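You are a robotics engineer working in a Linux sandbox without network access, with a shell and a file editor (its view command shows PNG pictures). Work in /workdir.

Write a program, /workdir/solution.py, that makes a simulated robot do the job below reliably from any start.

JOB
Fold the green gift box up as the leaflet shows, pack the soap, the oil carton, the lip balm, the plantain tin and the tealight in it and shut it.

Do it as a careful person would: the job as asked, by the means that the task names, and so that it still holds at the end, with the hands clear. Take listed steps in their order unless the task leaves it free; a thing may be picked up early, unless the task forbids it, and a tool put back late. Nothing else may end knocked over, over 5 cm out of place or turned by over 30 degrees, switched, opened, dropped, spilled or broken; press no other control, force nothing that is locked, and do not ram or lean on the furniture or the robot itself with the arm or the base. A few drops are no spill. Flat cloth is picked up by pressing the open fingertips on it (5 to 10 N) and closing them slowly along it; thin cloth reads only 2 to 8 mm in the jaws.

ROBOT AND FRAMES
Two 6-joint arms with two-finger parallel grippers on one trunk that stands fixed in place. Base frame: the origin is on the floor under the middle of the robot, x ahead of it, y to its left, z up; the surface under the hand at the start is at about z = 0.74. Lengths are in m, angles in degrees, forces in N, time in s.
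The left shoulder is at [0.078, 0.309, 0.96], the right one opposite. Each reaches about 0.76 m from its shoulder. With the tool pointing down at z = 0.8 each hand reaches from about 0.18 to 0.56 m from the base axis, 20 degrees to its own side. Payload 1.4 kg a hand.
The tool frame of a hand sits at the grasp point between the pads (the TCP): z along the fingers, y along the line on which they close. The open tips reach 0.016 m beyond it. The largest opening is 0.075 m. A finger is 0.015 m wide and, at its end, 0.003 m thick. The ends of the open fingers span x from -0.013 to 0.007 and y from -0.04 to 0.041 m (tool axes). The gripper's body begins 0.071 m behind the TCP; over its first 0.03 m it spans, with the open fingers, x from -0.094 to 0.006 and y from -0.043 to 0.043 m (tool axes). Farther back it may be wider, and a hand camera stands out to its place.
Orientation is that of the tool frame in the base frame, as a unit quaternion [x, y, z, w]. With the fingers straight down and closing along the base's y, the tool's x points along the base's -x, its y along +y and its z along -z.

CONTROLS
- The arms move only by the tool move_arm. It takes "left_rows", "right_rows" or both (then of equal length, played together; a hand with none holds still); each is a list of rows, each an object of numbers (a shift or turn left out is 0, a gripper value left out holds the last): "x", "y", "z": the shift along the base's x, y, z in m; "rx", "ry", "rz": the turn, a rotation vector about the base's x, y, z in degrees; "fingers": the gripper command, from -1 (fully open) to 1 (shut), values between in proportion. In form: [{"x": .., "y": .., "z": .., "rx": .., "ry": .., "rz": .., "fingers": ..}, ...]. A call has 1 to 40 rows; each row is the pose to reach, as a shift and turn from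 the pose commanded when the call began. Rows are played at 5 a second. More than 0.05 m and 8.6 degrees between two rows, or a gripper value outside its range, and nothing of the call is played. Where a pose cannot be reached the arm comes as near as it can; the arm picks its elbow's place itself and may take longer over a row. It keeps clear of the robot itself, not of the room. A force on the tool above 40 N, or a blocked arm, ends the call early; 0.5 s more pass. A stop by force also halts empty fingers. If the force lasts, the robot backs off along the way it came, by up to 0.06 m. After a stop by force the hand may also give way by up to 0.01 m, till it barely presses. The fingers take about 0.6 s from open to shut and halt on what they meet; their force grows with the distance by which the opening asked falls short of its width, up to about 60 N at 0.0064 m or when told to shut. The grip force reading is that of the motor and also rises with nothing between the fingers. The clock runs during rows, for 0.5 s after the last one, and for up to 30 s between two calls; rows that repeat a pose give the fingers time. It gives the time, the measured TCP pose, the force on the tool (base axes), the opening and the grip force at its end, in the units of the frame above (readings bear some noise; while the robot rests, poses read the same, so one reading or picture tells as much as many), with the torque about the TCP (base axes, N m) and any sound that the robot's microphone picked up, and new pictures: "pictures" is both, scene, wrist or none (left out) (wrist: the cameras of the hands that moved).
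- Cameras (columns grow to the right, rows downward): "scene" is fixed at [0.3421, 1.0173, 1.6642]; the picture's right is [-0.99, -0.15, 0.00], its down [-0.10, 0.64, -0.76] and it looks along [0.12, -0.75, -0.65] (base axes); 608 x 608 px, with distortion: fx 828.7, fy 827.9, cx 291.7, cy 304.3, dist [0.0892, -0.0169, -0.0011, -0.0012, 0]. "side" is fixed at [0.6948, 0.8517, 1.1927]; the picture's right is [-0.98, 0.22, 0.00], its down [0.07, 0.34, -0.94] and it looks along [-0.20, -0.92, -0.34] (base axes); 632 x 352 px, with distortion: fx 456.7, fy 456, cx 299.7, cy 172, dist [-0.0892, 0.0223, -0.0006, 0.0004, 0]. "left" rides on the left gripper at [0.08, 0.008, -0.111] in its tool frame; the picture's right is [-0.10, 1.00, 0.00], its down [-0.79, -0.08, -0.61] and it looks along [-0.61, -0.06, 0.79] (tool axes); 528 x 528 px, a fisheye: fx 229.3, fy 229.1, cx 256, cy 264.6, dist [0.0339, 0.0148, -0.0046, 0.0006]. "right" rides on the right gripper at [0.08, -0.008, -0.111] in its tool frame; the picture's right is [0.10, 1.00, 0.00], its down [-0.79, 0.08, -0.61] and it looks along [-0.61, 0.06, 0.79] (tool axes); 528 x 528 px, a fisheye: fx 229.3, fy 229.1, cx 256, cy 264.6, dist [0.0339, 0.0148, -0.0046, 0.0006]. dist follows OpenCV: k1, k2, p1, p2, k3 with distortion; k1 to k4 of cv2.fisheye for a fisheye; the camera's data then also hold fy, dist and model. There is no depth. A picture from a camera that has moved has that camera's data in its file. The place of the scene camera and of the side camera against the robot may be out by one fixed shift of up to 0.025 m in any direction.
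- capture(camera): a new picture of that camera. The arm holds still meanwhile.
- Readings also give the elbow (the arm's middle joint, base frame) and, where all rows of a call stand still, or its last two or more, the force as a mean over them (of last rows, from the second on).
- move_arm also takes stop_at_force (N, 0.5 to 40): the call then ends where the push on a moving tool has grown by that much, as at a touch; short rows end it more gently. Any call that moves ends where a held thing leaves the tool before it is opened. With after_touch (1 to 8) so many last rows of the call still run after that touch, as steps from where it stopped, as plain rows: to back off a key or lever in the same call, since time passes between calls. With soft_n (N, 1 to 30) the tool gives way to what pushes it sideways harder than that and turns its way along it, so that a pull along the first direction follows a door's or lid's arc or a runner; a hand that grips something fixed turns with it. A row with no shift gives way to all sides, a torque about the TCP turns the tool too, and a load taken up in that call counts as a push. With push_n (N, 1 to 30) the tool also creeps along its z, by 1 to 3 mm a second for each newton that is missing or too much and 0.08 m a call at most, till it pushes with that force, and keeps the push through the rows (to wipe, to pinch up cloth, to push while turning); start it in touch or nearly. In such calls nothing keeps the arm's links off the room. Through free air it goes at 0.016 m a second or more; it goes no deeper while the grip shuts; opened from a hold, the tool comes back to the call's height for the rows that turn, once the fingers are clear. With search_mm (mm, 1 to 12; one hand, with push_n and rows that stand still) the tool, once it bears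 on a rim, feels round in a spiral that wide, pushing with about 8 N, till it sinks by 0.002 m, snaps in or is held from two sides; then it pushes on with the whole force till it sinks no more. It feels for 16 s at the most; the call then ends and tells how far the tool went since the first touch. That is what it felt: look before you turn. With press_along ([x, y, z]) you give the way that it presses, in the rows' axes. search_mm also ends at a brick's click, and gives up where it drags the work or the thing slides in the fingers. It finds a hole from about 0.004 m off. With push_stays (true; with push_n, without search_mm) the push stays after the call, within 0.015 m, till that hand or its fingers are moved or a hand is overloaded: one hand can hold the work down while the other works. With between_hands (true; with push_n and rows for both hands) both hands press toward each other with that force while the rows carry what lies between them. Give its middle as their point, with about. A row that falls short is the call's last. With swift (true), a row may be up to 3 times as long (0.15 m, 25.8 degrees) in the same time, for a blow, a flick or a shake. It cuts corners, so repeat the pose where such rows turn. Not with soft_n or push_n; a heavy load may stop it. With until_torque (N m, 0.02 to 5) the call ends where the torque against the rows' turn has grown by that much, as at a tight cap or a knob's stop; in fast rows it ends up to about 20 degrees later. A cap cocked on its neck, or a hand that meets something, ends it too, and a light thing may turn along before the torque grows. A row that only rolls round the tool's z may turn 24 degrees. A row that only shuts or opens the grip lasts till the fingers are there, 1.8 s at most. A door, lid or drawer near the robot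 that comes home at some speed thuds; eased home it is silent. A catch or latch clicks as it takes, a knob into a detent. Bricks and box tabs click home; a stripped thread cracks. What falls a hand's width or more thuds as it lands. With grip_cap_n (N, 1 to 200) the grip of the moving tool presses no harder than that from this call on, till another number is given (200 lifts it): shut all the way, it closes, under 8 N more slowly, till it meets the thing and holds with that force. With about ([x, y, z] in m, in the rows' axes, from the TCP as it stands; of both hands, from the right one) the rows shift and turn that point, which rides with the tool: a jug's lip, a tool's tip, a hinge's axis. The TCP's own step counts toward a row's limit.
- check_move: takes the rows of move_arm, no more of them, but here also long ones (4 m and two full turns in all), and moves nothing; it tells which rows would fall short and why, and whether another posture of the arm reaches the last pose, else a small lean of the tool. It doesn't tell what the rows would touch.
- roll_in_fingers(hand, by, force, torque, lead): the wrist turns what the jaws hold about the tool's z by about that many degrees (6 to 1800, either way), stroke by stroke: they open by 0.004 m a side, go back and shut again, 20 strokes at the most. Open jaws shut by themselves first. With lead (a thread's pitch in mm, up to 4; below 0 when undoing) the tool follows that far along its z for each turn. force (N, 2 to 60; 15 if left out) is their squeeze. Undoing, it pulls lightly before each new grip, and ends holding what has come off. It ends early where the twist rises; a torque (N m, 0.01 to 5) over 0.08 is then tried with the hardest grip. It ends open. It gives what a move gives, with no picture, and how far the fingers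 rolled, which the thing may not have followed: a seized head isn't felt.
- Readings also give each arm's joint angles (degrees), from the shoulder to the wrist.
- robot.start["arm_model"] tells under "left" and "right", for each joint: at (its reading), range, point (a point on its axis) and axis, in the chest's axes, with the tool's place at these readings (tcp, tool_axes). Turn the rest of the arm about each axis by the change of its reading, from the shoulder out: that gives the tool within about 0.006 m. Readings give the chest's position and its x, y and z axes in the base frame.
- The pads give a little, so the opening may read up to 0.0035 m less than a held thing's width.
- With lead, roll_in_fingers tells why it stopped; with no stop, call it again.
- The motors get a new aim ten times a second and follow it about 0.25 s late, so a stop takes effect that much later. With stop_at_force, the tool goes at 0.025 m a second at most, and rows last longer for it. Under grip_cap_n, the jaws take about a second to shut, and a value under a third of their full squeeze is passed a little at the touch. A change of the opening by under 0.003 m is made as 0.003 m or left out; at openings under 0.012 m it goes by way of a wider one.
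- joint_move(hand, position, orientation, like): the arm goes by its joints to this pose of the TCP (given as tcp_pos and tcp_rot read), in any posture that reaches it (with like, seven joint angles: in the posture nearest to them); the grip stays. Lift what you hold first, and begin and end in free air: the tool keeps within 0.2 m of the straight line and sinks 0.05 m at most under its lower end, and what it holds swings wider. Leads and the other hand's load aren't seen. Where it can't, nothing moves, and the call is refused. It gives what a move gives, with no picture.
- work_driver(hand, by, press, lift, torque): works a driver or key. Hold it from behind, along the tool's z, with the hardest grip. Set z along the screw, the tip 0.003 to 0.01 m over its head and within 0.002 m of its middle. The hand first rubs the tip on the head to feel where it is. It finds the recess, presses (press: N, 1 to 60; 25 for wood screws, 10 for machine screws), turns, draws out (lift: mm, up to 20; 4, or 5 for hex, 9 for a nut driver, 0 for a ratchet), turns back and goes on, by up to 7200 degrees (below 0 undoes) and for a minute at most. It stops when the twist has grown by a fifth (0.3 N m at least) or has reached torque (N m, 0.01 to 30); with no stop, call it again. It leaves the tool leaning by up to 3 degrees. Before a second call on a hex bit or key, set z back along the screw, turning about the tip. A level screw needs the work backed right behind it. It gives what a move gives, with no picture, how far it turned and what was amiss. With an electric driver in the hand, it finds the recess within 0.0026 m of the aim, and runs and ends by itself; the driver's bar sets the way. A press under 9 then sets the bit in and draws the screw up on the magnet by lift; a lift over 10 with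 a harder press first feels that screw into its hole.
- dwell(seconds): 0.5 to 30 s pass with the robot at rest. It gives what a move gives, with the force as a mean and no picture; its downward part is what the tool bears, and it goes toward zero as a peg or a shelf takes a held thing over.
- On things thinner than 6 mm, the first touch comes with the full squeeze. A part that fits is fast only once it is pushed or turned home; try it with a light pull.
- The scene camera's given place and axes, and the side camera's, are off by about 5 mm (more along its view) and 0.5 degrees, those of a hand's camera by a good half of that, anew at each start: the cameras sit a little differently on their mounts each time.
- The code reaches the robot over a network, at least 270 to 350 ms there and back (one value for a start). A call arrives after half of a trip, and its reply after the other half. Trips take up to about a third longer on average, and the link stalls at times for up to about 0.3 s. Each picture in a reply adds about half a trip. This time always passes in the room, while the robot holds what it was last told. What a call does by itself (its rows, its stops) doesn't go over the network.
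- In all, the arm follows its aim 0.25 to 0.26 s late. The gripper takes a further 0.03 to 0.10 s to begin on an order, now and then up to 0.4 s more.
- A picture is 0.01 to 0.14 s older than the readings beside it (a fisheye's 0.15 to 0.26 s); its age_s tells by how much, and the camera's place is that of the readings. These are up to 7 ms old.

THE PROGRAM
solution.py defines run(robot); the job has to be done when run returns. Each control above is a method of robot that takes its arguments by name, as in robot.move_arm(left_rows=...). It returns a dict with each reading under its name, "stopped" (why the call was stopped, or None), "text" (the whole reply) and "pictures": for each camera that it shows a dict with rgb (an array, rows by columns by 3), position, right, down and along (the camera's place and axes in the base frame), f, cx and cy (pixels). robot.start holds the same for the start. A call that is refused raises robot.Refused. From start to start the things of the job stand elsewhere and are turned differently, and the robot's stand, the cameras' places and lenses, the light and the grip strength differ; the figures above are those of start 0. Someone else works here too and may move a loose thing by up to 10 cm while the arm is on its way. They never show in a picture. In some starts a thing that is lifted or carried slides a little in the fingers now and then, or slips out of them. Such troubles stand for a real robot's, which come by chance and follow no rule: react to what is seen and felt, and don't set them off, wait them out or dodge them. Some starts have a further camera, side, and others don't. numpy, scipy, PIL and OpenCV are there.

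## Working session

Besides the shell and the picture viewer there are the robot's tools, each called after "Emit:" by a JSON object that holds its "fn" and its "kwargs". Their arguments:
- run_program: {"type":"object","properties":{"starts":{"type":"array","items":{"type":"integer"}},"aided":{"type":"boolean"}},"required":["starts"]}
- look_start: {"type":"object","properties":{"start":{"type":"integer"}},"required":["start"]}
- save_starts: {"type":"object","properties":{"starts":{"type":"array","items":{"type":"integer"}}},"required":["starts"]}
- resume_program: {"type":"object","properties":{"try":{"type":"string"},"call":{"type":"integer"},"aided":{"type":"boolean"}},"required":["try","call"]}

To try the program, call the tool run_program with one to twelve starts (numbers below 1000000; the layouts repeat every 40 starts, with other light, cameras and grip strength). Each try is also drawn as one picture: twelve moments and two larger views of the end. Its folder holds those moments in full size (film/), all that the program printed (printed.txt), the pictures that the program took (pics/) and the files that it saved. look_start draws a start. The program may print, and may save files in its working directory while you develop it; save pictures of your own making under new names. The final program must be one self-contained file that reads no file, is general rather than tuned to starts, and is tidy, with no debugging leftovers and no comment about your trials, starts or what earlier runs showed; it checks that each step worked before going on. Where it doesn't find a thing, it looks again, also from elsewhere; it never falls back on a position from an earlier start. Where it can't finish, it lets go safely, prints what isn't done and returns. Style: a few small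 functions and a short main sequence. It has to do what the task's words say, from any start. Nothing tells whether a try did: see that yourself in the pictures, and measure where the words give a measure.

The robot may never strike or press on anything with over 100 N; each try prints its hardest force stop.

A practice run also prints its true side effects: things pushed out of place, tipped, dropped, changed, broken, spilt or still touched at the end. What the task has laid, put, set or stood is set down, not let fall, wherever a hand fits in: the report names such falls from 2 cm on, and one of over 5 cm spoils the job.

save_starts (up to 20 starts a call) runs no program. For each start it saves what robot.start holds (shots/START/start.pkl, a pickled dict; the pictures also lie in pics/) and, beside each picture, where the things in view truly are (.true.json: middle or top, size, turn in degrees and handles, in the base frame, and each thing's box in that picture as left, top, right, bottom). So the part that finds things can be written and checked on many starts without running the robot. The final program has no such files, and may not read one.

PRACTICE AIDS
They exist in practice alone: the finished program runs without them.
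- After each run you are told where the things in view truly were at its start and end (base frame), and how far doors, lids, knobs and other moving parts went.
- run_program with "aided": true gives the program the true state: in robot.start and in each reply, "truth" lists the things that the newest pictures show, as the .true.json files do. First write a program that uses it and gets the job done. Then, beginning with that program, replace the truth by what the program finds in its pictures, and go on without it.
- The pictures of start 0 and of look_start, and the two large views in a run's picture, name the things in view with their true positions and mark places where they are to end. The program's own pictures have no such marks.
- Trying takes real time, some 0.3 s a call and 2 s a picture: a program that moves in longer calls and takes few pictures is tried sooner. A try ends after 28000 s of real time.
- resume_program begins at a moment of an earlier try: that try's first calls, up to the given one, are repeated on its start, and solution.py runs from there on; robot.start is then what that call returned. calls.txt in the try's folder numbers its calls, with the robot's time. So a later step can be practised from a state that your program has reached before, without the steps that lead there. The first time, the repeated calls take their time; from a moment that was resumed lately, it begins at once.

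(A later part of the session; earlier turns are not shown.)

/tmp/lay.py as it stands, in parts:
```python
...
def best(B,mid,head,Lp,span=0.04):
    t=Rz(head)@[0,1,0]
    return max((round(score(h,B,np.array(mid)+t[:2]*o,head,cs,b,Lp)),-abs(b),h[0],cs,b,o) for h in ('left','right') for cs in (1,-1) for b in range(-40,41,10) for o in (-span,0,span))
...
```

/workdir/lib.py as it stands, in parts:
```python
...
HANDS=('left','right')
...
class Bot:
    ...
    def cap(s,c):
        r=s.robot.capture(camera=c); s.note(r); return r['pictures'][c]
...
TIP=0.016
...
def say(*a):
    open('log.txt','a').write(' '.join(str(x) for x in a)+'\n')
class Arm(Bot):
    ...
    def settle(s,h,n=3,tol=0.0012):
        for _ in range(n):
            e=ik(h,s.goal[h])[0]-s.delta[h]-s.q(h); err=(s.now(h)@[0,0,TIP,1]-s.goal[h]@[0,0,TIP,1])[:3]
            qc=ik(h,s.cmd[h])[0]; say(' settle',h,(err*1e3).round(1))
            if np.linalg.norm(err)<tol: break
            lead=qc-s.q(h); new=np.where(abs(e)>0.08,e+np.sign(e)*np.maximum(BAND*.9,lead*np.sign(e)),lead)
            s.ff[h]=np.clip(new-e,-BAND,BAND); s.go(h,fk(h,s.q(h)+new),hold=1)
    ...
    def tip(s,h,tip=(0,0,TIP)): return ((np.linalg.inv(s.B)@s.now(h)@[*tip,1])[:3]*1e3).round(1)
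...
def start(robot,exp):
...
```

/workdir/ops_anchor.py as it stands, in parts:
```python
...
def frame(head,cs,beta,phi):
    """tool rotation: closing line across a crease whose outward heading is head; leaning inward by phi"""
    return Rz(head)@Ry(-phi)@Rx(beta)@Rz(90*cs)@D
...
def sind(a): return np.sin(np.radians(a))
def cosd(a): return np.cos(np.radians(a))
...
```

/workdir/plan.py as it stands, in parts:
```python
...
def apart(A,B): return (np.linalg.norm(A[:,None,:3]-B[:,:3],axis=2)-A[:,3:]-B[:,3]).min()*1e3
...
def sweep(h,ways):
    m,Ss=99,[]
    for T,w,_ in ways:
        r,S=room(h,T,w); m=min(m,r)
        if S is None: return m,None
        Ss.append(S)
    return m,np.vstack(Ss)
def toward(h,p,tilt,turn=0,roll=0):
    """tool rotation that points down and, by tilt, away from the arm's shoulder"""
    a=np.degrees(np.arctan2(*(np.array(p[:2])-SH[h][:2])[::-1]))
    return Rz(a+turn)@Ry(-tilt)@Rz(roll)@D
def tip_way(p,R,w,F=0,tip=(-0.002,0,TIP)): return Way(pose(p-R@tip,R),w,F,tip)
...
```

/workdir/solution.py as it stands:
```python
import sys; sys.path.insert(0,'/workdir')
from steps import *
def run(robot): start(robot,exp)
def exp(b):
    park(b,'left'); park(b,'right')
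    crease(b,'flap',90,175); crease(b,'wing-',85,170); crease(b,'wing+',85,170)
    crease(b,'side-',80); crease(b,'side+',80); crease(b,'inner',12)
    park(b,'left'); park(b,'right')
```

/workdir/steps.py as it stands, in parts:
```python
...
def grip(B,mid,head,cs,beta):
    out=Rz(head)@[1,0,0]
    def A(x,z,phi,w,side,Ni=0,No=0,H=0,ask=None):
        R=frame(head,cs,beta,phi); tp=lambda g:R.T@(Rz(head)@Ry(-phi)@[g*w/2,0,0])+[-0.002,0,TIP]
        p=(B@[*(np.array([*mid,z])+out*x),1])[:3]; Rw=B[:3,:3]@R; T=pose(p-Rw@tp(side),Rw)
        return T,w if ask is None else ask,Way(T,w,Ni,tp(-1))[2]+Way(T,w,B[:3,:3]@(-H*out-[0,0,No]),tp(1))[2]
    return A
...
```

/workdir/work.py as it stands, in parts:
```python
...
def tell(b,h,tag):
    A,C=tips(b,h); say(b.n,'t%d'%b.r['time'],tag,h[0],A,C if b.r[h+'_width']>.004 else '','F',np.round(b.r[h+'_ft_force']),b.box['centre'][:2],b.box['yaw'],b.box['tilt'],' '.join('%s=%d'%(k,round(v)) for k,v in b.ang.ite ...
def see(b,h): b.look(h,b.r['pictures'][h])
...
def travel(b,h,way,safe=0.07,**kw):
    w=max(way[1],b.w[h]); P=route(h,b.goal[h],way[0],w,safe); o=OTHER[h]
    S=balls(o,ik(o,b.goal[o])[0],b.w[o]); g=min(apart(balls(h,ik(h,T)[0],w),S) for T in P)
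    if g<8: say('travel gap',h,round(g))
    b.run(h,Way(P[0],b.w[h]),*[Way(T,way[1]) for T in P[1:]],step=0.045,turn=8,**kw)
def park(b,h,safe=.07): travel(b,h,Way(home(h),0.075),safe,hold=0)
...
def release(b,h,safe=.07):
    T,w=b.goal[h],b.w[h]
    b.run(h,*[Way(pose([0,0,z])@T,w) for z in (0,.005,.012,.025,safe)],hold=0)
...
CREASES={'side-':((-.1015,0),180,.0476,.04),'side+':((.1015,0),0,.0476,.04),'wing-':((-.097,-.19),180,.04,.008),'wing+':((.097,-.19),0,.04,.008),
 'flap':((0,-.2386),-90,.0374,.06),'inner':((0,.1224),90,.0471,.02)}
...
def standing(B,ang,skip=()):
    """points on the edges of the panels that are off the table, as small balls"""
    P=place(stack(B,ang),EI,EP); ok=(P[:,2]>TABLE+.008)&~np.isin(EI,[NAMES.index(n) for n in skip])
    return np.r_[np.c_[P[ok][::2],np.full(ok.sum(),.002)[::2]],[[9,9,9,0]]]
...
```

```bash
cd /workdir; cat >> steps.py <<'E'
def best_stroke(B,ang,name,lean=45):
    mid,head,L,span=CREASES[name]; best=(-999,); O=standing(B,ang,[name,'fear'+name[-1],'bear'+name[-1]] if 'side' in name else [name])
    for h,cs,beta,o in itertools.product(HANDS,(1,-1),range(-40,41,10),(-span,-span/2,0,span/2,span) if span>.03 else (-span,0,span)):
        if beta*cs>-25:
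            m=np.array(mid)+(Rz(head)@[0,o,0])[:2]; A=grip(B,m,head,cs,beta)
            r,S=sweep(h,[A(L+.006,0,-9,L+.006,1),A(L+.006,.02,-9,L+.006,1),A(-.025,.06,0,.075,-1),A(-.006,CARD,lean,.075,-1),A(-.04,CARD,lean,.015,-1)])
            if r>0: r=min(r,apart(S,O)+15)
            s=min(r,30)-abs(beta)*.2-abs(o)*60
            if s>best[0]: best=(s,h,m,cs,beta,r)
    return best
E
sed -i 's/return T,w if ask is None else ask,Way/return T,w if ask is None else ask,Way/' steps.py; python3 mock.py 34 | tail -12;python3 mock.py 28 | tail -12; python3 mock.py 30 | tail -12
```

```text
time 350.1000000000002 calls 123
plan flap right [ 0.     -0.2386] 1 10 28
plan wing- right [-0.097 -0.182] -1 0 15
plan wing+ right [ 0.097 -0.19 ] 1 0 30
plan side- right [-0.1015  0.    ] -1 -20 23
plan side+ right [0.1015 0.    ] 1 30 20
plan inner left [0.     0.1224] -1 -10 28

time 356.10000000000014 calls 123
plan flap right [ 0.     -0.2386] 1 0 30
plan wing- right [-0.097 -0.198] 1 0 12
plan wing+ right [ 0.097 -0.19 ] 1 0 29
plan side- right [-0.1015  0.02  ] -1 -30 20
plan side+ right [ 0.1015 -0.04  ] 1 30 20
plan inner left [-0.02    0.1224] -1 -20 25

time 305.6000000000002 calls 108
plan flap right [-0.03   -0.2386] 1 0 30
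plan wing- right [-0.097 -0.182] -1 0 4
plan wing+ right [ 0.097 -0.19 ] 1 0 30
plan side- right [-0.1015 -0.04  ] -1 -10 3
plan side+ right [0.1015 0.    ] 1 30 20
plan inner left [0.     0.1224] -1 -10 28
```

Emit:
{"fn": "run_program", "kwargs": {"starts": [34,28], "aided": true}}

```text
start 34: the program ran to its end; ended at 494 s after 152 calls; force stops 1, the hardest at 40 N; side effects: none; picture: runs/036_start34/film.png
truly, at the start (base frame, m): green gift box middle [0.405, 0.019, 0.741], turned 167.0 degrees; soap middle [0.338, 0.381, 0.75], turned -9.0 degrees; green gift box inside top [0.405, 0.017, 0.743], turned 167.0 degrees; oil carton middle [0.383, -0.374, 0.751], turned -83.0 degrees; lip balm middle [0.336, -0.292, 0.751], turned 177.0 degrees; plantain tin middle [0.372, 0.285, 0.749], turned -25.0 degrees; tealight middle [0.435, 0.294, 0.748], turned -90.0 degrees; green gift box right back ear middle [0.262, -0.04, 0.741], turned to 0.0 degrees (shut 90.0, open 0.0); green gift box right lid wing middle [0.251, -0.13, 0.741], turned to 0.0 degrees (shut 90.0, open 0.0); green gift box right front ear middle [0.304, 0.138, 0.741], turned to -0.0 degrees (shut 90.0, open 0.0); green gift box back wall middle [0.384, -0.07, 0.741], turned to -0.0 degrees (shut 90.0, open 0.0); green gift box right side middle [0.282, 0.048, 0.741], turned to 0.0 degrees (shut 90.0, open 0.0); green gift box lid middle [0.364, -0.154, 0.741], turned to 0.0 degrees (shut 90.0, open 0.0); green gift box wall top middle [0.433, 0.134, 0.741], turned to -0.0 degrees (shut 90.0, open 0.0); green gift box front wall middle [0.426, 0.107, 0.741], turned to -0.0 degrees (shut 90.0, open 0.0); green gift box inner wall middle [0.439, 0.161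, 0.741], turned to 0.0 degrees (shut 90.0, open 0.0)
truly, at the end (base frame, m): green gift box middle [0.439, 0.06, 0.742], turned 169.0 degrees; soap middle [0.338, 0.381, 0.75], turned -9.0 degrees; green gift box inside top [0.439, 0.058, 0.743], turned 169.0 degrees; oil carton middle [0.383, -0.374, 0.751], turned -83.0 degrees; lip balm middle [0.337, -0.3, 0.751], turned 176.0 degrees; plantain tin middle [0.372, 0.285, 0.749], turned -25.0 degrees; tealight middle [0.435, 0.294, 0.748], turned -90.0 degrees; lid middle [0.13, 0.76, 0.974], turned -140.0 degrees; lavender oil bottle middle [0.13, 0.76, 0.94], turned -140.0 degrees; green gift box lid flap middle [0.392, -0.176, 0.762], turned to 85.9 degrees (shut 90.0, open 0.0); green gift box right front ear middle [0.354, 0.171, 0.766], turned to -0.2 degrees (shut 90.0, open 0.0); green gift box inner wall middle [0.468, 0.203, 0.747], turned to 13.6 degrees (shut 90.0, open 0.0); desk fan middle [0.391, 0.825, 1.099], turned -176.0 degrees; green gift box right lid wing middle [0.307, -0.098, 0.76], turned to 86.7 degrees (shut 90.0, open 0.0); green gift box wall top middle [0.463, 0.176, 0.742], turned to -1.1 degrees (shut 90.0, open 0.0); green gift box lid middle [0.404, -0.114, 0.741], turned to 0.0 degrees (shut 90.0, open 0.0)
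truly, parts that move: green gift box right back ear turns from 90 (shut) to 0 (open) degrees: 0 at the start, -14.3 to 0.3 on the way, -0.4 at the end; green gift box right lid wing turns from 90 (shut) to 0 (open) degrees: 0 at the start, 0 to 159.1 on the way, 86.7 at the end; green gift box right front ear turns from 90 (shut) to 0 (open) degrees: -0 at the start, -14.3 to -0 on the way, -0.2 at the end; green gift box back wall turns from 90 (shut) to 0 (open) degrees: -0 at the start, -0.1 to 0.3 on the way, 0.1 at the end; green gift box right side turns from 90 (shut) to 0 (open) degrees: 0 at the start, 0 to 141.7 on the way, 80.9 at the end; green gift box lid turns from 90 (shut) to 0 (open) degrees: 0 at the start, -0.3 to 0.1 on the way, 0 at the end; green gift box wall top turns from 90 (shut) to 0 (open) degrees: -0 at the start, -1.2 to -0 on the way, -1.1 at the end; green gift box front wall turns from 90 (shut) to 0 (open) degrees: -0 at the start, -0.3 to 1 on the way, -0.3 at the end

start 28: the program ran to its end; ended at 661 s after 202 calls; force stops 1, the hardest at 40 N; side effects: none; picture: runs/036_start28/film.png
truly, at the start (base frame, m): green gift box middle [0.413, -0.029, 0.741], turned 174.0 degrees; soap middle [0.339, 0.358, 0.75], turned 12.0 degrees; green gift box inside top [0.413, -0.031, 0.743], turned 174.0 degrees; oil carton middle [0.376, -0.43, 0.751], turned -76.0 degrees; lip balm middle [0.392, -0.36, 0.751], turned -109.0 degrees; plantain tin middle [0.314, 0.284, 0.749], turned 90.0 degrees; tealight middle [0.443, 0.277, 0.748], turned -121.0 degrees; green gift box lid middle [0.395, -0.205, 0.741], turned to -0.0 degrees (shut 90.0, open 0.0); green gift box back wall middle [0.404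, -0.12, 0.741], turned to -0.0 degrees (shut 90.0, open 0.0); green gift box right lid wing middle [0.28, -0.196, 0.741], turned to 0.0 degrees (shut 90.0, open 0.0); green gift box right back ear middle [0.279, -0.106, 0.741], turned to 0.0 degrees (shut 90.0, open 0.0); green gift box inner wall middle [0.428, 0.117, 0.741], turned to -0.0 degrees (shut 90.0, open 0.0); green gift box lid flap middle [0.387, -0.286, 0.741], turned to 0.0 degrees (shut 90.0, open 0.0); green gift box right front ear middle [0.297, 0.076, 0.741], turned to -0.0 degrees (shut 90.0, open 0.0); green gift box wall top middle [0.425, 0.09, 0.741], turned to -0.0 degrees (shut 90.0, open 0.0); green gift box front wall middle [0.422, 0.062, 0.741], turned to -0.0 degrees (shut 90.0, open 0.0)
truly, at the end (base frame, m): green gift box middle [0.445, -0.001, 0.742], turned 177.0 degrees; soap middle [0.339, 0.358, 0.75], turned 12.0 degrees; green gift box inside top [0.445, -0.003, 0.743], turned 177.0 degrees; oil carton middle [0.376, -0.43, 0.751], turned -76.0 degrees; lip balm middle [0.392, -0.36, 0.751], turned -109.0 degrees; plantain tin middle [0.314, 0.284, 0.749], turned 90.0 degrees; tealight middle [0.443, 0.277, 0.748], turned -121.0 degrees; green gift box lid flap middle [0.431, -0.239, 0.762], turned to 92.0 degrees (shut 90.0, open 0.0); green gift box right lid wing middle [0.336, -0.175, 0.76], turned to 85.0 degrees (shut 90.0, open 0.0); desk fan middle [0.391, 0.775, 1.099], turned -176.0 degrees; green gift box lid middle [0.435, -0.178, 0.742], turned to -0.0 degrees (shut 90.0, open 0.0); green gift box right back ear middle [0.335, -0.086, 0.766], turned to 0.5 degrees (shut 90.0, open 0.0); green gift box left lid wing middle [0.532, -0.187, 0.76], turned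 to 88.1 degrees (shut 90.0, open 0.0); green gift box inner wall middle [0.454, 0.145, 0.742], turned to 0.1 degrees (shut 90.0, open 0.0); green gift box right front ear middle [0.346, 0.097, 0.766], turned to -0.0 degrees (shut 90.0, open 0.0); green gift box wall top middle [0.453, 0.118, 0.742], turned to 0.1 degrees (shut 90.0, open 0.0)
truly, parts that move: green gift box lid turns from 90 (shut) to 0 (open) degrees: -0 at the start, -0.5 to -0 on the way, -0 at the end; green gift box back wall turns from 90 (shut) to 0 (open) degrees: -0 at the start, -0.1 to 0.3 on the way, 0 at the end; green gift box right lid wing turns from 90 (shut) to 0 (open) degrees: 0 at the start, 0 to 156.8 on the way, 85 at the end; green gift box right back ear turns from 90 (shut) to 0 (open) degrees: 0 at the start, -13.1 to 0.5 on the way, 0.5 at the end; green gift box inner wall turns from 90 (shut) to 0 (open) degrees: -0 at the start, -0 to 1.3 on the way, 0.1 at the end; green gift box lid flap turns from 90 (shut) to 0 (open) degrees: 0 at the start, 0 to 162.5 on the way, 92 at the end; green gift box right front ear turns from 90 (shut) to 0 (open) degrees: -0 at the start, -12.9 to 0.3 on the way, -0 at the end; green gift box wall top turns from 90 (shut) to 0 (open) degrees: -0 at the start, -0.5 to 0.4 on the way, 0.1 at the end
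```

```bash
cd /workdir; cat > brief.py <<'E'
"""short form of the newest run's logs: only what changed"""
import sys,glob,re
n=sorted(glob.glob('/workdir/runs/*'))[-1].split('/')[-1][:3]; drop=sys.argv[1] if len(sys.argv)>1 and sys.argv[1] else 'settle|look'
for d in sorted(glob.glob(f'/workdir/runs/{n}_*')):
    if len(sys.argv)>2 and not d.endswith('start'+sys.argv[2]): continue
    print('==',d[14:]); old={}; box=''
    for l in open(d+'/log.txt'):
        if re.search(drop,l) or re.match(r'\s*(File|\^|~|y"|out=|s\.play|say\()',l): continue
        A=dict(re.findall(r'(\w+[+-]?)=(-?\d+)',l)); l=re.sub(r'\w+[+-]?=-?\d+','',l)
        if re.match(r'\d+ t',l):
            l=re.sub(r' F \[[^]]*\]','',l.rstrip()); m=re.search(r'\[[-\d.]+, [-\d.]+\] [-\d.]+ [-\d.]+',l)
            if m and m.group()==box: l=l.replace(box,'')
            elif m: box=m.group()
            l=re.sub(r'\[[-\d. ]+\]',lambda m:'('+' '.join('%.0f'%float(x) for x in m.group()[1:-1].split())+')',l)
            l+=' '+' '.join(f'{k}={A.get(k,0)}' for k in {**old,**A} if abs(int(A.get(k,0))-int(old.get(k,0)))>1); old={**{k:0 for k in old},**A}
        print(re.sub(r'\s+',' ',l).replace('[ ','[').replace(' ]',']')[:190])
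E
python3 brief.py
```

```text
== 036_start28
plan flap right [0. -0.2386] 1 0 30 
3 t10 rest r (-10 -210 47) (-2 -284 48) [0.413, -0.029] 174.0 0 
8 t27 lift w17.5 g0.0 r (-4 -236 4) (-4 -248 16) flap=5
9 t30 rest r (4 -208 51) (5 -283 51) [0.412, -0.029] 174.0 0 
14 t46 lift w37.3 g6.8 r (-5 -234 1) (-4 -260 28) [0.412, -0.027] 174.0 0 flap=49
15 t50 rest r (1 -211 52) (1 -286 52) flap=20
18 t59 squash d33 to170 w35.0/8.7 g10.6 r (-3 -233 3) (-1 -256 29) [0.407, -0.007] 173.0 0 flap=58
19 t63 rest r (8 -234 53) (7 -308 53) [0.407, -0.006] 173.0 0 flap=39
22 t73 squash d34 to171 w13.9/8.2 g0.0 r (-8 -210 3) (-8 -220 13) [0.407, -0.007] 173.0 0 flap=142
23 t77 rest r (1 -214 54) (1 -289 54) flap=77
26 t86 squash d34 to171 w8.3/8.2 g9.1 r (-4 -208 3) (-4 -214 9) [0.406, -0.008] 173.0 0 flap=161
27 t90 rest r (-0 -212 52) (0 -287 52) [0.405, -0.008] 173.0 0 flap=86
30 t100 squash d34 to171 w8.3/8.2 g1.8 r (-3 -209 3) (-3 -214 9) [0.404, -0.008] 172.0 0 flap=162
31 t104 rest r (0 -217 52) (1 -292 52) flap=92
plan wing- right [-0.097 -0.198] -1 0 12 
32 t109 rest r (-154 -194 50) (-80 -194 48) 
STOP 35 stopped in row 4 (right hand): the force on the tool passed its limit at 40 N (the readings are from after the stop); the commanded pose is now the measured one 
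fail stop stopped in row 4 (right hand): the force on the tool passed 
39 t121 rest r (-145 -199 54) (-70 -200 53) 
44 t137 lift w20.5 g0.1 r (-113 -202 25) (-99 -202 10) [0.403, -0.008] 172.0 0 wing-=18
45 t141 rest r (-139 -198 54) (-64 -197 54) [0.403, -0.009] 172.0 0 wing-=16
48 t150 squash d30 to163 w35.6/11.4 g12.8 r (-115 -204 36) (-92 -205 8) [0.41, -0.006] 174.0 0 wing-=56
49 t154 rest r (-162 -193 56) (-87 -196 56) [0.41, -0.006] 175.0 0 wing-=36
margin right 2.4966624587377453 
52 t164 squash d35 to170 w14.5/9.2 g0.8 r (-77 -202 20) (-68 -201 8) [0.409, -0.007] 174.0 0 wing-=139
53 t168 rest r (-141 -199 54) (-66 -198 53) wing-=77
56 t177 squash d36 to170 w8.6/9.3 g0.0 r (-76 -200 15) (-71 -200 9) [0.404, -0.008] 175.0 0 wing-=157
57 t181 rest r (-140 -196 54) (-66 -196 54) wing-=85
plan wing+ right [0.097 -0.19] 1 0 30 
58 t186 rest r (68 -188 46) (142 -188 46) 
63 t202 lift w16.8 g0.2 r (97 -187 -1) (109 -187 11) [0.403, -0.006] 174.0 0 wing+=8
64 t206 rest r (73 -191 55) (148 -189 56) 
69 t222 lift w36.6 g6.6 r (98 -186 0) (124 -186 27) [0.4, -0.005] 173.0 0 wing+=57
70 t226 rest r (72 -192 55) (146 -192 55) wing+=25
73 t235 squash d32 to166 w11.6/10.6 g0.0 r (66 -190 -1) (74 -191 8) [0.401, -0.002] 173.0 0 wing+=38
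74 t239 rest r (70 -194 54) (144 -194 55) [0.401, -0.003] 173.0 0 
77 t248 squash d36 to170 w12.5/9.3 g0.1 r (66 -189 1) (75 -189 10) [0.4, -0.001] 173.0 0 wing+=152
78 t252 rest r (72 -193 54) (147 -193 55) wing+=79
81 t262 squash d36 to170 w8.9/9.3 g0.1 r (60 -188 1) (66 -188 8) [0.401, -0.001] 173.0 0 wing+=165
82 t265 rest r (65 -192 58) (140 -194 59) [0.403, -0.002] 174.0 0 wing+=88
plan side- right [-0.1015 -0.02] -1 -20 16 
83 t269 rest r (-160 -26 42) (-85 -25 41) 
88 t286 lift w22.4 g0.0 r (-118 -26 20) (-102 -26 4) side-=4
89 t289 rest r (-150 -22 62) (-75 -22 61) [0.401, -0.003] 174.0 0 
94 t306 lift w45.5 g5.0 r (-131 -26 35) (-100 -27 2) [0.403, -0.003] 174.0 0 side-=52
95 t309 rest r (-151 -23 62) (-76 -22 61) [0.402, -0.003] 174.0 0 side-=22
98 t318 squash d24 to153 w43.2/12.9 g9.5 r (-127 -26 35) (-99 -28 2) [0.412, -0.008] 174.0 0 side-=68
99 t323 rest r (-160 -17 64) (-86 -18 64) side-=39
102 t332 squash d31 to160 w12.2/13.2 g3.4 r (-88 -29 12) (-80 -29 2) [0.411, -0.008] 174.0 0 side-=138 bear-=-6 fear-=-6
103 t336 rest r (-151 -20 63) (-76 -20 63) side-=70 bear-=0 fear-=0
106 t346 squash d43 to165 w13.9/14.4 g5.5 r (-86 -33 15) (-77 -34 4) [0.41, -0.009] 174.0 0 side-=142 bear-=-12 fear-=-12
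107 t350 rest r (-149 -20 64) (-75 -20 64) [0.41, -0.008] 175.0 0 side-=77 bear-=0 fear-=0
110 t359 squash d43 to165 w15.2/14.4 g3.4 r (-85 -31 16) (-76 -31 4) [0.409, -0.008] 175.0 0 side-=141 bear-=-13 fear-=-13
111 t363 rest r (-150 -22 62) (-75 -22 61) side-=80 bear-=0 fear-=0
STOP 114 stopped in row 24 (right hand) 
115 t375 squash d43 to165 w14.2/14.4 g1.5 r (-87 -32 15) (-78 -32 4) [0.408, -0.008] 175.0 0 side-=141 bear-=-13 fear-=-13
116 t379 rest r (-148 -19 58) (-73 -20 59) [0.409, -0.008] 176.0 0 side-=82 bear-=0 fear-=0
plan side+ right [0.1015 -0.04] 1 30 16 
117 t384 rest r (81 -47 43) (156 -48 44) 
STOP 122 stopped in row 10 (right hand): the arm was blocked (hand on something outside); the commanded pose is now the measured one 
fail stop stopped in row 10 (right hand): the arm was blocked (hand on 
126 t409 rest r (76 -40 61) (151 -40 62) [0.406, -0.007] 176.0 0 
131 t425 lift w25.7 g0.1 r (97 -42 2) (115 -42 21) [0.406, -0.008] 176.0 0 side+=8
132 t429 rest r (74 -41 63) (148 -42 64) [0.409, -0.007] 176.0 0 
137 t445 lift w44.2 g7.6 r (96 -44 4) (126 -46 36) [0.408, -0.007] 177.0 0 side+=59
138 t449 rest r (71 -44 63) (146 -46 64) [0.412, -0.006] 177.0 0 side+=26
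141 t459 squash d25 to154 w18.8/13.1 g0.1 r (75 -45 3) (87 -46 17) [0.415, -0.002] 177.0 0 side+=132
142 t463 rest r (69 -48 65) (144 -48 66) [0.419, -0.001] 177.0 0 side+=67
145 t473 squash d43 to165 w23.8/14.4 g7.3 r (54 -38 6) (70 -39 24) [0.422, 0.001] 177.0 0 side+=145 bear+=-24 fear+=-24
146 t477 rest r (66 -45 62) (141 -45 62) [0.429, 0.004] 177.0 0 side+=78 bear+=-6 fear+=-6
149 t487 squash d43 to165 w23.8/14.4 g16.0 r (53 -39 6) (69 -40 23) [0.433, 0.007] 177.0 0 side+=148 bear+=-29 fear+=-29
150 t491 rest r (63 -50 65) (138 -52 66) [0.441, 0.01] 178.0 0 side+=82 bear+=-10 fear+=-10
plan inner left [-0.02 0.1224] -1 -20 25 
152 t501 rest l (-41 173 45) (-37 98 46) 
157 t518 lift w0.0 g45.6 l (-20 123 12) [0.44, 0.013] 178.0 0 
158 t522 rest l (-10 168 56) (-9 93 56) 
163 t539 lift w15.5 g0.6 l (1 115 20) (0 103 11) [0.441, 0.014] 178.0 0 
164 t542 rest l (30 157 102) (30 83 105) [0.442, 0.012] 178.0 0 
169 t557 lift w0.0 g35.1 l (-1 108 14) 
170 t561 rest l (30 158 106) (30 84 109) [0.442, 0.011] 177.0 0 
175 t576 lift w0.0 g14.6 l (-1 109 13) [0.442, 0.011] 178.0 0 
176 t580 rest l (34 159 107) (34 84 111) [0.443, 0.01] 177.0 0 
181 t595 lift w0.0 g13.0 l (1 110 14) [0.442, 0.008] 177.0 0 
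182 t599 rest l (35 162 108) (35 88 112) [0.443, 0.005] 177.0 0 
187 t614 lift w0.0 g45.9 l (0 108 12) 
188 t617 rest l (31 161 105) (31 86 109) [0.444, 0.003] 177.0 0 
193 t632 lift w0.0 g45.8 l (-1 108 14) 
194 t636 rest l (32 160 108) (32 85 112) [0.445, 0.001] 177.0 0 
199 t651 lift w0.0 g38.9 l (0 109 13) 
== 036_start34
plan flap right [0. -0.2386] 1 10 28 
3 t12 rest r (-4 -214 45) (-4 -290 47) [0.405, 0.019] 167.0 0 
STOP 6 stopped in row 13 (right hand): the force on the tool passed its limit at 40 N (the readings are from after the stop); the commanded pose is now the measured one 
fail stop stopped in row 13 (right hand): the force on the tool passed 
9 t23 rest r (-4 -210 48) (-4 -285 49) [0.406, 0.02] 167.0 0 
14 t39 lift w0.8 g0.0 r (-14 -250 3) 
15 t43 rest r (-4 -216 52) (-4 -291 53) [0.406, 0.025] 166.0 0 
20 t59 lift w23.0 g0.1 r (-4 -236 3) (-4 -252 19) flap=7
21 t62 rest r (-0 -208 52) (0 -283 52) [0.405, 0.024] 166.0 0 
26 t79 lift w33.0 g17.1 r (-7 -234 5) (-7 -257 29) [0.405, 0.023] 166.0 0 flap=57
27 t82 rest r (1 -209 53) (2 -284 53) flap=26
30 t91 squash d34 to171 w36.5/8.2 g10.5 r (-5 -234 1) (-3 -258 29) [0.402, 0.042] 166.0 0 flap=59
31 t95 rest r (5 -228 52) (5 -303 53) flap=41
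34 t105 squash d34 to171 w13.8/8.2 g0.0 r (-9 -214 3) (-9 -223 14) [0.402, 0.041] 166.0 0 flap=137
35 t109 rest r (-1 -209 52) (-1 -284 52) [0.401, 0.041] 166.0 0 flap=74
38 t118 squash d34 to171 w8.0/8.2 g0.5 r (-9 -215 3) (-9 -220 9) [0.399, 0.04] 166.0 0 flap=150
39 t122 rest r (-0 -208 52) (-0 -282 52) flap=81
42 t131 squash d34 to171 w8.3/8.2 g5.2 r (-8 -209 2) (-8 -215 8) [0.398, 0.039] 166.0 0 flap=155
plan wing- right [-0.097 -0.182] -1 0 8 
44 t140 rest r (-145 -187 47) (-70 -187 46) flap=86
49 t156 lift w22.7 g0.0 r (-114 -192 17) (-98 -192 1) [0.399, 0.039] 166.0 0 wing-=7
50 t159 rest r (-146 -185 55) (-71 -185 54) 
55 t175 lift w36.5 g6.2 r (-121 -192 27) (-96 -193 0) wing-=58
56 t179 rest r (-145 -186 56) (-70 -186 55) wing-=26
59 t188 squash d32 to166 w34.5/10.7 g7.9 r (-121 -188 29) (-99 -191 2) [0.407, 0.04] 170.0 0 wing-=64
60 t191 rest r (-163 -181 56) (-89 -186 56) wing-=42
63 t201 squash d36 to170 w15.8/9.3 g0.1 r (-81 -188 16) (-70 -188 4) wing-=142
64 t205 rest r (-142 -180 55) (-67 -180 55) [0.404, 0.039] 170.0 0 wing-=78
67 t214 squash d36 to170 w9.0/9.3 g0.1 r (-73 -186 10) (-67 -185 4) [0.402, 0.038] 170.0 0 wing-=159
68 t218 rest r (-142 -180 55) (-67 -180 54) [0.401, 0.037] 170.0 0 wing-=87
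plan wing+ right [0.097 -0.19] 1 0 30 
69 t222 rest r (68 -192 49) (142 -192 48) 
74 t238 lift w36.5 g7.0 r (91 -189 1) (117 -189 27) [0.4, 0.038] 170.0 0 wing+=49
75 t242 rest r (68 -190 55) (143 -190 56) [0.4, 0.039] 170.0 0 wing+=20
78 t251 squash d30 to164 w42.3/11.2 g7.6 r (74 -185 1) (101 -187 33) [0.401, 0.039] 170.0 0 wing+=80
79 t255 rest r (90 -192 54) (165 -187 56) [0.396, 0.05] 166.0 0 wing+=42
82 t264 squash d36 to170 w7.5/9.3 g7.0 r (62 -187 3) (67 -188 8) [0.397, 0.05] 166.0 0 wing+=164
83 t268 rest r (68 -191 55) (143 -191 55) wing+=83
86 t277 squash d36 to170 w7.7/9.3 g0.1 r (60 -186 3) (66 -186 8) [0.398, 0.05] 166.0 0 wing+=166
87 t281 rest r (62 -194 54) (137 -195 54) [0.399, 0.051] 167.0 0 wing+=91
plan side- right [-0.1015 0.] -1 -20 18 
88 t285 rest r (-154 -2 46) (-79 -1 45) 
93 t300 lift w34.5 g0.0 r (-124 -2 26) (-100 -3 1) [0.399, 0.05] 167.0 0 side-=12
94 t304 rest r (-148 3 62) (-73 3 62) [0.398, 0.049] 167.0 0 
97 t313 squash d22 to151 w44.5/12.3 g9.2 r (-126 -6 33) (-97 -8 -0) [0.406, 0.045] 167.0 0 side-=60
98 t317 rest r (-161 0 62) (-86 1 62) [0.408, 0.042] 167.0 0 side-=34
101 t327 squash d29 to157 w15.0/13.6 g3.6 r (-85 -8 11) (-74 -8 -0) [0.405, 0.043] 167.0 0 side-=138 bear-=-6 fear-=-6
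102 t331 rest r (-148 1 63) (-73 -1 62) [0.405, 0.043] 168.0 0 side-=71 bear-=0 fear-=0
105 t340 squash d43 to165 w15.5/14.4 g5.9 r (-83 -12 12) (-73 -13 1) [0.405, 0.043] 167.0 0 side-=142 bear-=-14 fear-=-13
106 t344 rest r (-148 1 62) (-74 1 62) [0.405, 0.042] 167.0 0 side-=77 bear-=0 fear-=0
STOP 109 stopped in row 24 (right hand) 
110 t356 squash d43 to165 w14.7/14.4 g2.9 r (-85 -10 11) (-76 -11 -1) [0.405, 0.042] 168.0 0 side-=142 bear-=-14 fear-=-14
111 t360 rest r (-148 -1 53) (-73 -1 55) [0.408, 0.042] 168.0 0 side-=82 bear-=0 fear-=0
plan side+ right [0.1015 -0.02] 1 30 20 
112 t363 rest r (82 -23 43) (157 -24 45) 
117 t379 lift w28.8 g0.0 r (96 -19 -1) (115 -20 21) [0.412, 0.043] 168.0 0 side+=6
118 t383 rest r (70 -21 56) (145 -20 60) [0.417, 0.045] 167.0 0 
123 t396 lift w44.7 g5.2 r (97 -17 3) (126 -20 37) [0.421, 0.045] 168.0 0 side+=58
124 t400 rest r (71 -24 58) (146 -25 60) [0.423, 0.046] 168.0 0 side+=23
STOP 127 stopped in row 24 (right hand): the arm was blocked; the commanded pose is now the measured one 
fail stop stopped in row 24 (right hand): the arm was blocked; the com 
130 t417 rest r (75 -26 58) (150 -26 58) [0.419, 0.05] 168.0 0 side+=34
133 t426 squash d28 to157 w16.0/13.5 g6.2 r (68 -18 -1) (79 -19 11) [0.422, 0.05] 168.0 0 side+=138 bear+=-6 fear+=-6
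134 t430 rest r (74 -24 67) (149 -25 68) [0.426, 0.052] 168.0 0 side+=70 bear+=0 fear+=0
137 t440 squash d43 to165 w24.0/14.4 g6.6 r (54 -14 4) (70 -15 22) [0.427, 0.053] 168.0 0 side+=145 bear+=-25 fear+=-25
138 t444 rest r (70 -27 61) (145 -28 61) [0.432, 0.056] 168.0 0 side+=79 bear+=-6 fear+=-6
141 t454 squash d43 to165 w23.8/14.4 g6.9 r (53 -16 5) (69 -17 22) [0.435, 0.058] 168.0 0 side+=147 bear+=-30 fear+=-30
142 t458 rest r (68 -28 62) (143 -28 62) [0.44, 0.06] 168.0 0 side+=84 bear+=-9 fear+=-10
plan inner left [0. 0.1224] -1 -10 28 
144 t469 rest l (-8 167 56) (-8 92 55) 
149 t485 lift w30.7 g0.0 l (-5 142 28) (-5 120 6) inner=14
150 t489 rest l (4 169 68) (5 94 67) [0.439, 0.06] 169.0 0 
```

```bash
cd /workdir; grep look runs/036_start28/log.txt | tail -9 | head -4; cat >> steps.py <<'E'
def finger(B,head,cs,beta):
    """ways with the inner (side -1) or outer (+1) fingertip at a point of the box, the tool leaning inward by phi"""
    def A(p,phi,w,side=-1,F=(0,0,0)):
        R=frame(head,cs,beta,phi); tip=R.T@(Rz(head)@Ry(-phi)@[side*w/2,0,0])+[-0.002,0,TIP]
        return tip_way((B@[*p,1])[:3],B[:3,:3]@R,w,B[:3,:3]@F,tip)
    return A
def holds(h,B,spots,O):
    out=[]
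    for s,tilt,turn,roll in itertools.product(spots,(0,15,30,42),(-35,0,35),(-60,0,60)):
        p=(B@[*s,CARD,1])[:3]; R=toward(h,p,tilt,turn,roll); m,S=sweep(h,[tip_way(p,R,0)])
        if m>5: out.append((min(m,apart(S,O)+15),S,(s,R),abs(tilt-15)*.05+abs(roll)*.02+abs(turn)*.02+max(0,.3-np.linalg.norm((p-SH[h])[:2]))*200))
    return out
def pair(B,works,spots,O,enough=25):
    best=(-999,); H={}; W=[]
    for h,ways,cost,label in works:
        m,S=sweep(h,ways)
        if m>0: W.append((min(m,enough)-cost,m,S,h,cost,label))
    for top,m,S,h,cost,label in sorted(W,key=lambda x:-x[0]):
        if top<=best[0]: break
        if h not in H: H[h]=holds(OTHER[h],B,spots,O)
        for mh,Sh,hold,ch in H[h]:
            if min(m,mh,enough)-cost-ch<=best[0]: continue
            g=apart(S,Sh); s=min(m,mh,g,enough)-cost-ch
            if s>best[0]: best=(s,h,label,hold,(round(m),round(mh),round(g)))
    return best
def ear_ways(B,name,cs,beta,phi,z=.025,r=.03):
    g,s=(1 if name[-1]=='+' else -1),(1 if name[0]=='f' else -1); A=finger(B,90-90*g,cs,beta)
    at=lambda x,y,z,w:A((g*(.1015+x),s*(.0632+y),z),phi,w)
    ways=[at(.024,r,.07,0),at(.024,r,z,0),at(.008,r,z,0)]
    for e in (20,40,60,80,100,120,135):
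        x=-r*sind(e)+.005*cosd(e); ways.append(at(x,r*cosd(e)+.005*sind(e),z,max(0,.016-x)))
    return ways+[at(-.014,-.026,z,.016)]*2,[at(-.03,-.026,z+.005,.045),at(-.035,-.026,.075,.05)]
def ear(b,name):
    s=1 if name[0]=='f' else -1
    works=[(h,[W[k] for k in (0,1,6,10)],abs(beta)*.15+abs(phi)*.5,(cs,beta,phi)) for h,cs,beta,phi in itertools.product(HANDS,(1,-1),range(-40,41,10),(-10,0,10,20)) if beta*cs>-25 for W in [ear_ways(b.B,name,cs,beta,phi)[0]]]
    _,h,label,spot,m=pair(b.B,works,[(u,-s*v) for u in (-.05,0,.05) for v in (.045,.09)],standing(b.B,b.ang)); say('plan',name,h,label,spot[0],m); o=OTHER[h]
    hold(b,o,spot,14,safe=.08)
    travel(b,h,ear_ways(b.B,name,*label)[0][0],.075,hold=2,pic='wrist'); see(b,h); W,up=ear_ways(b.B.copy(),name,*label)
    b.run(h,*W[1:],step=.01,hold=8,grip_cap_n=20); tell(b,h,name); b.run(h,*up,step=.012,hold=0,grip_cap_n=200); tell(b,h,' rest')
    park(b,h,.08); release(b,o,.08); park(b,o,.08)
def roll_ways(B,cs,beta,u=0):
    A=finger(B,90,cs,beta); at=lambda v,z,phi,w=0,F=(0,0,0):A((u,v/1e3,z/1e3),phi,w/1e3,-1,F)
    return ([at(182,70,-30),at(182,12,-35),at(180,4,-35)],[at(168,4,-35),at(162,10,-35),at(150,25,-35),at(130,48,-32),at(105,68,-25),at(80,78,-15),at(60,80,-8,20)],
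            [at(42,72,0,40),at(33,53,0,45)],[at(35,40,0,36),at(43,28,0,27)],[at(52,21,0,18),at(58,19,0,8),at(59,19,0,0)],[at(48,22,0,30),at(48,75,0,30)])
def front(b):
    works=[(h,[W[0][0],W[0][2],W[1][3],W[1][-1],W[2][-1],W[4][-1]],abs(beta)*.2+abs(u)*100,(cs,beta,u)) for h,cs,beta,u in itertools.product(HANDS,(1,-1),range(-40,41,10),(-.03,0,.03)) if beta*cs>-25 for W in [roll_ways(b.B,cs,beta,u)]]
    _,h,label,spot,m=pair(b.B,works,[(u,v) for u in (-.04,0,.04) for v in (-.05,-.09)],standing(b.B,b.ang)); say('plan front',h,label,spot[0],m); o=OTHER[h]
    hold(b,o,spot,18,safe=.08)
    travel(b,h,roll_ways(b.B,*label)[0][0],.07,hold=2,pic='wrist'); see(b,h); W=roll_ways(b.B.copy(),*label)
    b.run(h,*W[0][1:],step=.012,hold=0); b.settle(h,1)
    for w in W[1:]: b.run(h,*w,step=.012,hold=2,grip_cap_n=30,pic='scene'); tell(b,h,'roll w%.1f g%.1f'%(b.r[h+'_width']*1e3,b.r[h+'_gripper_force']))
    park(b,h,.08); release(b,o,.08); park(b,o,.08)
E
cat > solution.py <<'E'
import sys; sys.path.insert(0,'/workdir')
from steps import *
def run(robot): start(robot,exp)
def exp(b):
    park(b,'left'); park(b,'right'); b.cap('scene')
    for n in ('bear-','bear+','fear-','fear+'): ear(b,n)
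    front(b)
E
python3 mock.py 34 | tail -12; tail -4 runs/036_start34/calls.txt | cut -c1-150
```

```text
look right [ 0.9 -0.  -1.  -0.7  1.3 -5.6] 152 291
look left [-0.1 -2.2  3.1  0.4 -0.6  3.7] 114 301
look left [-0.9 -0.6  2.  -0.8 -1.1  3.1] 153 305
look left [-0.9 -0.6  2.  -0.7 -1.2  3.1] 147 184
time 192.69999999999996 calls 47
plan bear- right (-1, 0, 0) (0.05, 0.09) (61, 64, 28)
plan bear+ right (1, 10, 0) (-0.05, 0.045) (54, 61, 31)
plan fear- left (1, 0, 0) (0.05, -0.09) (84, 64, 34)
plan fear+ left (1, 0, 10) (-0.05, -0.045) (28, 55, 41)
plan front left (-1, 0, 0) (-0.04, -0.09) (42, 64, 32)

149 485.8 s move_arm
150 489.4 s move_arm
151 492.9 s move_arm
152 494.3 s move_arm
```

Emit:
{"fn": "resume_program", "kwargs": {"try": "036_start34", "call": 152, "aided": true}}

```text
start 34: the program ran to its end; ended at 691 s after 48 calls; force stops 1, the hardest at 40 N; side effects: none; picture: runs/037_start34/film.png
truly, at the start (base frame, m): green gift box middle [0.405, 0.019, 0.741], turned 167.0 degrees; soap middle [0.338, 0.381, 0.75], turned -9.0 degrees; green gift box inside top [0.405, 0.017, 0.743], turned 167.0 degrees; oil carton middle [0.383, -0.374, 0.751], turned -83.0 degrees; lip balm middle [0.336, -0.292, 0.751], turned 177.0 degrees; plantain tin middle [0.372, 0.285, 0.749], turned -25.0 degrees; tealight middle [0.435, 0.294, 0.748], turned -90.0 degrees; green gift box right back ear middle [0.262, -0.04, 0.741], turned to 0.0 degrees (shut 90.0, open 0.0); green gift box right lid wing middle [0.251, -0.13, 0.741], turned to 0.0 degrees (shut 90.0, open 0.0); green gift box right front ear middle [0.304, 0.138, 0.741], turned to -0.0 degrees (shut 90.0, open 0.0); green gift box back wall middle [0.384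, -0.07, 0.741], turned to -0.0 degrees (shut 90.0, open 0.0); green gift box right side middle [0.282, 0.048, 0.741], turned to 0.0 degrees (shut 90.0, open 0.0); green gift box lid middle [0.364, -0.154, 0.741], turned to 0.0 degrees (shut 90.0, open 0.0); green gift box wall top middle [0.433, 0.134, 0.741], turned to -0.0 degrees (shut 90.0, open 0.0); green gift box front wall middle [0.426, 0.107, 0.741], turned to -0.0 degrees (shut 90.0, open 0.0); green gift box inner wall middle [0.439, 0.161, 0.741], turned to 0.0 degrees (shut 90.0, open 0.0)
truly, at the end (base frame, m): green gift box middle [0.445, 0.062, 0.742], turned 171.0 degrees; soap middle [0.338, 0.381, 0.75], turned -9.0 degrees; green gift box inside top [0.445, 0.061, 0.743], turned 171.0 degrees; oil carton middle [0.383, -0.374, 0.751], turned -83.0 degrees; lip balm middle [0.337, -0.3, 0.751], turned 176.0 degrees; plantain tin middle [0.372, 0.285, 0.749], turned -25.0 degrees; tealight middle [0.435, 0.294, 0.748], turned -90.0 degrees; lid middle [0.13, 0.76, 0.974], turned -140.0 degrees; lavender oil bottle middle [0.13, 0.76, 0.94], turned -140.0 degrees; green gift box right front ear middle [0.357, 0.171, 0.766], turned to 1.3 degrees (shut 90.0, open 0.0); green gift box lid flap middle [0.406, -0.174, 0.762], turned to 85.8 degrees (shut 90.0, open 0.0); green gift box inner wall middle [0.468, 0.201, 0.758], turned to 37.2 degrees (shut 90.0, open 0.0); desk fan middle [0.391, 0.825, 1.099], turned -176.0 degrees; green gift box wall top middle [0.464, 0.18, 0.742], turned to 3.4 degrees (shut 90.0, open 0.0); green gift box right lid wing middle [0.319, -0.099, 0.76], turned to 86.6 degrees (shut 90.0, open 0.0); green gift box front wall middle [0.46, 0.153, 0.742], turned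 to 0.4 degrees (shut 90.0, open 0.0)
truly, parts that move: green gift box right back ear turns from 90 (shut) to 0 (open) degrees: 0 at the start, -14.3 to 1.4 on the way, 0.8 at the end; green gift box right lid wing turns from 90 (shut) to 0 (open) degrees: 0 at the start, 0 to 159.1 on the way, 86.6 at the end; green gift box right front ear turns from 90 (shut) to 0 (open) degrees: -0 at the start, -14.3 to 1.4 on the way, 1.3 at the end; green gift box back wall turns from 90 (shut) to 0 (open) degrees: -0 at the start, -0.7 to 0.3 on the way, -0 at the end; green gift box right side turns from 90 (shut) to 0 (open) degrees: 0 at the start, 0 to 141.7 on the way, 81.8 at the end; green gift box lid turns from 90 (shut) to 0 (open) degrees: 0 at the start, -0.3 to 1.3 on the way, 0.3 at the end; green gift box wall top turns from 90 (shut) to 0 (open) degrees: -0 at the start, -1.2 to 3.4 on the way, 3.4 at the end; green gift box front wall turns from 90 (shut) to 0 (open) degrees: -0 at the start, -0.3 to 1 on the way, 0.4 at the end
```

```bash
cd /workdir; python3 brief.py settle
```

```text
== 037_start34
resumed /workdir/runs/036_start34/snaps.pkl 152 
plan bear- right (-1, -10, 0) (0.05, 0.09) (83, 33, 44) 
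look left [0. -1.4 2.6 -1.9 0.4 0.6] 117 205 
157 t506 hold l (45 84 3) [0.439, 0.06] 169.0 0 wing-=87 side-=81 inner=14 flap=86 wing+=90 bear+=-9 side+=84 fear+=-10
look right [0.5 0.4 -1.2 1.8 2.4 1.7] 133 322 
159 t519 bear- r (-117 -53 22) (-102 -53 22) [0.439, 0.061] 168.0 0 side-=106
160 t521 rest r (-121 -34 75) (-72 -34 75) [0.443, 0.059] 169.0 1 side-=84
plan bear+ right (1, 30, 0) (-0.05, 0.045) (67, 47, 46) 
look left [0. -1.1 2.1 -2.1 0.5 -0.5] 236 428 
165 t541 hold l (-57 42 3) [0.443, 0.059] 169.0 0 side-=82
look right [0.2 0.3 -1.3 1.8 2.3 1.6] 98 330 
167 t555 bear+ r (100 -54 29) (115 -55 29) [0.446, 0.063] 171.0 0 bear+=10 side+=102
168 t557 rest r (69 -43 69) (118 -45 70) [0.444, 0.062] 171.0 0 bear+=2 side+=86
plan fear- left (1, 0, 0) (0.05, -0.09) (91, 31, 33) 
look right [1. 0.5 -1.6 1.9 2.6 0.9] 200 301 
173 t580 hold r (43 -87 4) side+=84
look left [-0. -1.4 2.2 -2.1 -0. 0.8] 110 420 
175 t594 fear- l (-102 46 27) (-118 46 27) [0.445, 0.062] 171.0 0 side-=104
176 t596 rest l (-67 33 80) (-116 32 79) [0.445, 0.062] 170.0 0 side-=82
plan fear+ left (1, 0, 10) (-0.05, -0.045) (36, 41, 41) 
look right [1.1 0.7 -1.4 2. 2.8 1.7] 148 302 
181 t620 hold r (-58 -46 3) 
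look left [-0.1 -1.6 2.2 -1.6 -0.2 -0.2] 71 144 
183 t632 fear+ l (100 42 33) (115 42 36) [0.445, 0.062] 171.0 0 side+=107 fear+=1
184 t634 rest l (70 38 76) (118 38 84) side+=84
plan front left (-1, 0, 0) (-0.04, -0.09) (42, 49, 30) 
look right [0.5 0.3 -1.4 2.4 2.3 0.8] 208 360 
189 t657 hold r (-44 -94 4) 
look left [-0.6 -1.8 2.4 -1.3 0. 0.2] 171 323 
193 t669 roll w20.5 g0.0 l (-1 80 81) (-1 59 84) inner=37 top=3
194 t671 roll w45.0 g0.1 l (-0 78 57) (-0 33 57) 
195 t674 roll w27.0 g0.1 l (1 72 32) (1 45 32) 
196 t676 roll w0.0 g0.0 l (0 59 24) 
197 t679 roll w29.7 g0.0 l (0 81 79) (0 51 78) 
```

```bash
cd /workdir; cat > solution.py <<'E'
import sys; sys.path.insert(0,'/workdir')
from steps import *
def run(robot): start(robot,exp)
def exp(b):
    h,o='left','right'; p=(b.B@[.05,-.09,CARD,1])[:3]
    hold(b,o,((.05,-.09),toward(o,p,15)),14,safe=.08)
    A=finger(b.B,180,1,0); travel(b,h,A((-.125,.1,.07),0,0),.075,hold=2,pic='wrist'); see(b,h); A=finger(b.B.copy(),180,1,0)
    for phi,w,side,z,r in ((0,0,-1,.025,.045),(-12,.05,1,.008,.05)):
        at=lambda x,z:A((-.1015-x,.0632+r,z),phi,w,side)
        b.run(h,at(.024,.07),at(.024,z),step=.012,hold=0); S=[]
        for x in np.arange(.016,-.017,-.004):
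            b.run(h,at(x,z),hold=1); S.append('%.0f: %.1f %.1f |'%(-101.5-b.tip(h,(-.002,0,TIP))[0],b.ang['side-'],b.ang['fear-']))
        say(*S); b.run(h,at(.024,z),at(.024,.07),step=.012,hold=0); tell(b,h,'rest')
    W=roll_ways(b.B.copy(),-1,0); travel(b,h,W[0][0],.07,hold=2,pic='wrist'); see(b,h); b.run(h,*W[0][1:],step=.012,hold=0); A=finger(b.B.copy(),90,-1,0)
    for v,z in ((168,4),(160,5),(153,10),(147,20),(140,32),(130,48),(118,60),(105,68),(80,78)):
        b.run(h,A((0,v/1e3,z/1e3),-35,0),hold=1,step=.01); say(b.tip(h),[b.ang[k] for k in ('front','top','inner')])
E
python3 mock.py 34 | tail -3; tail -2 runs/037_start34/calls.txt
```

```text
[ -2.  100.   74.4] [0, 0, 0]
[-2.4 75.2 84.4] [0, 0, 0]

199 685.8 s move_arm
200 690.5 s move_arm
```

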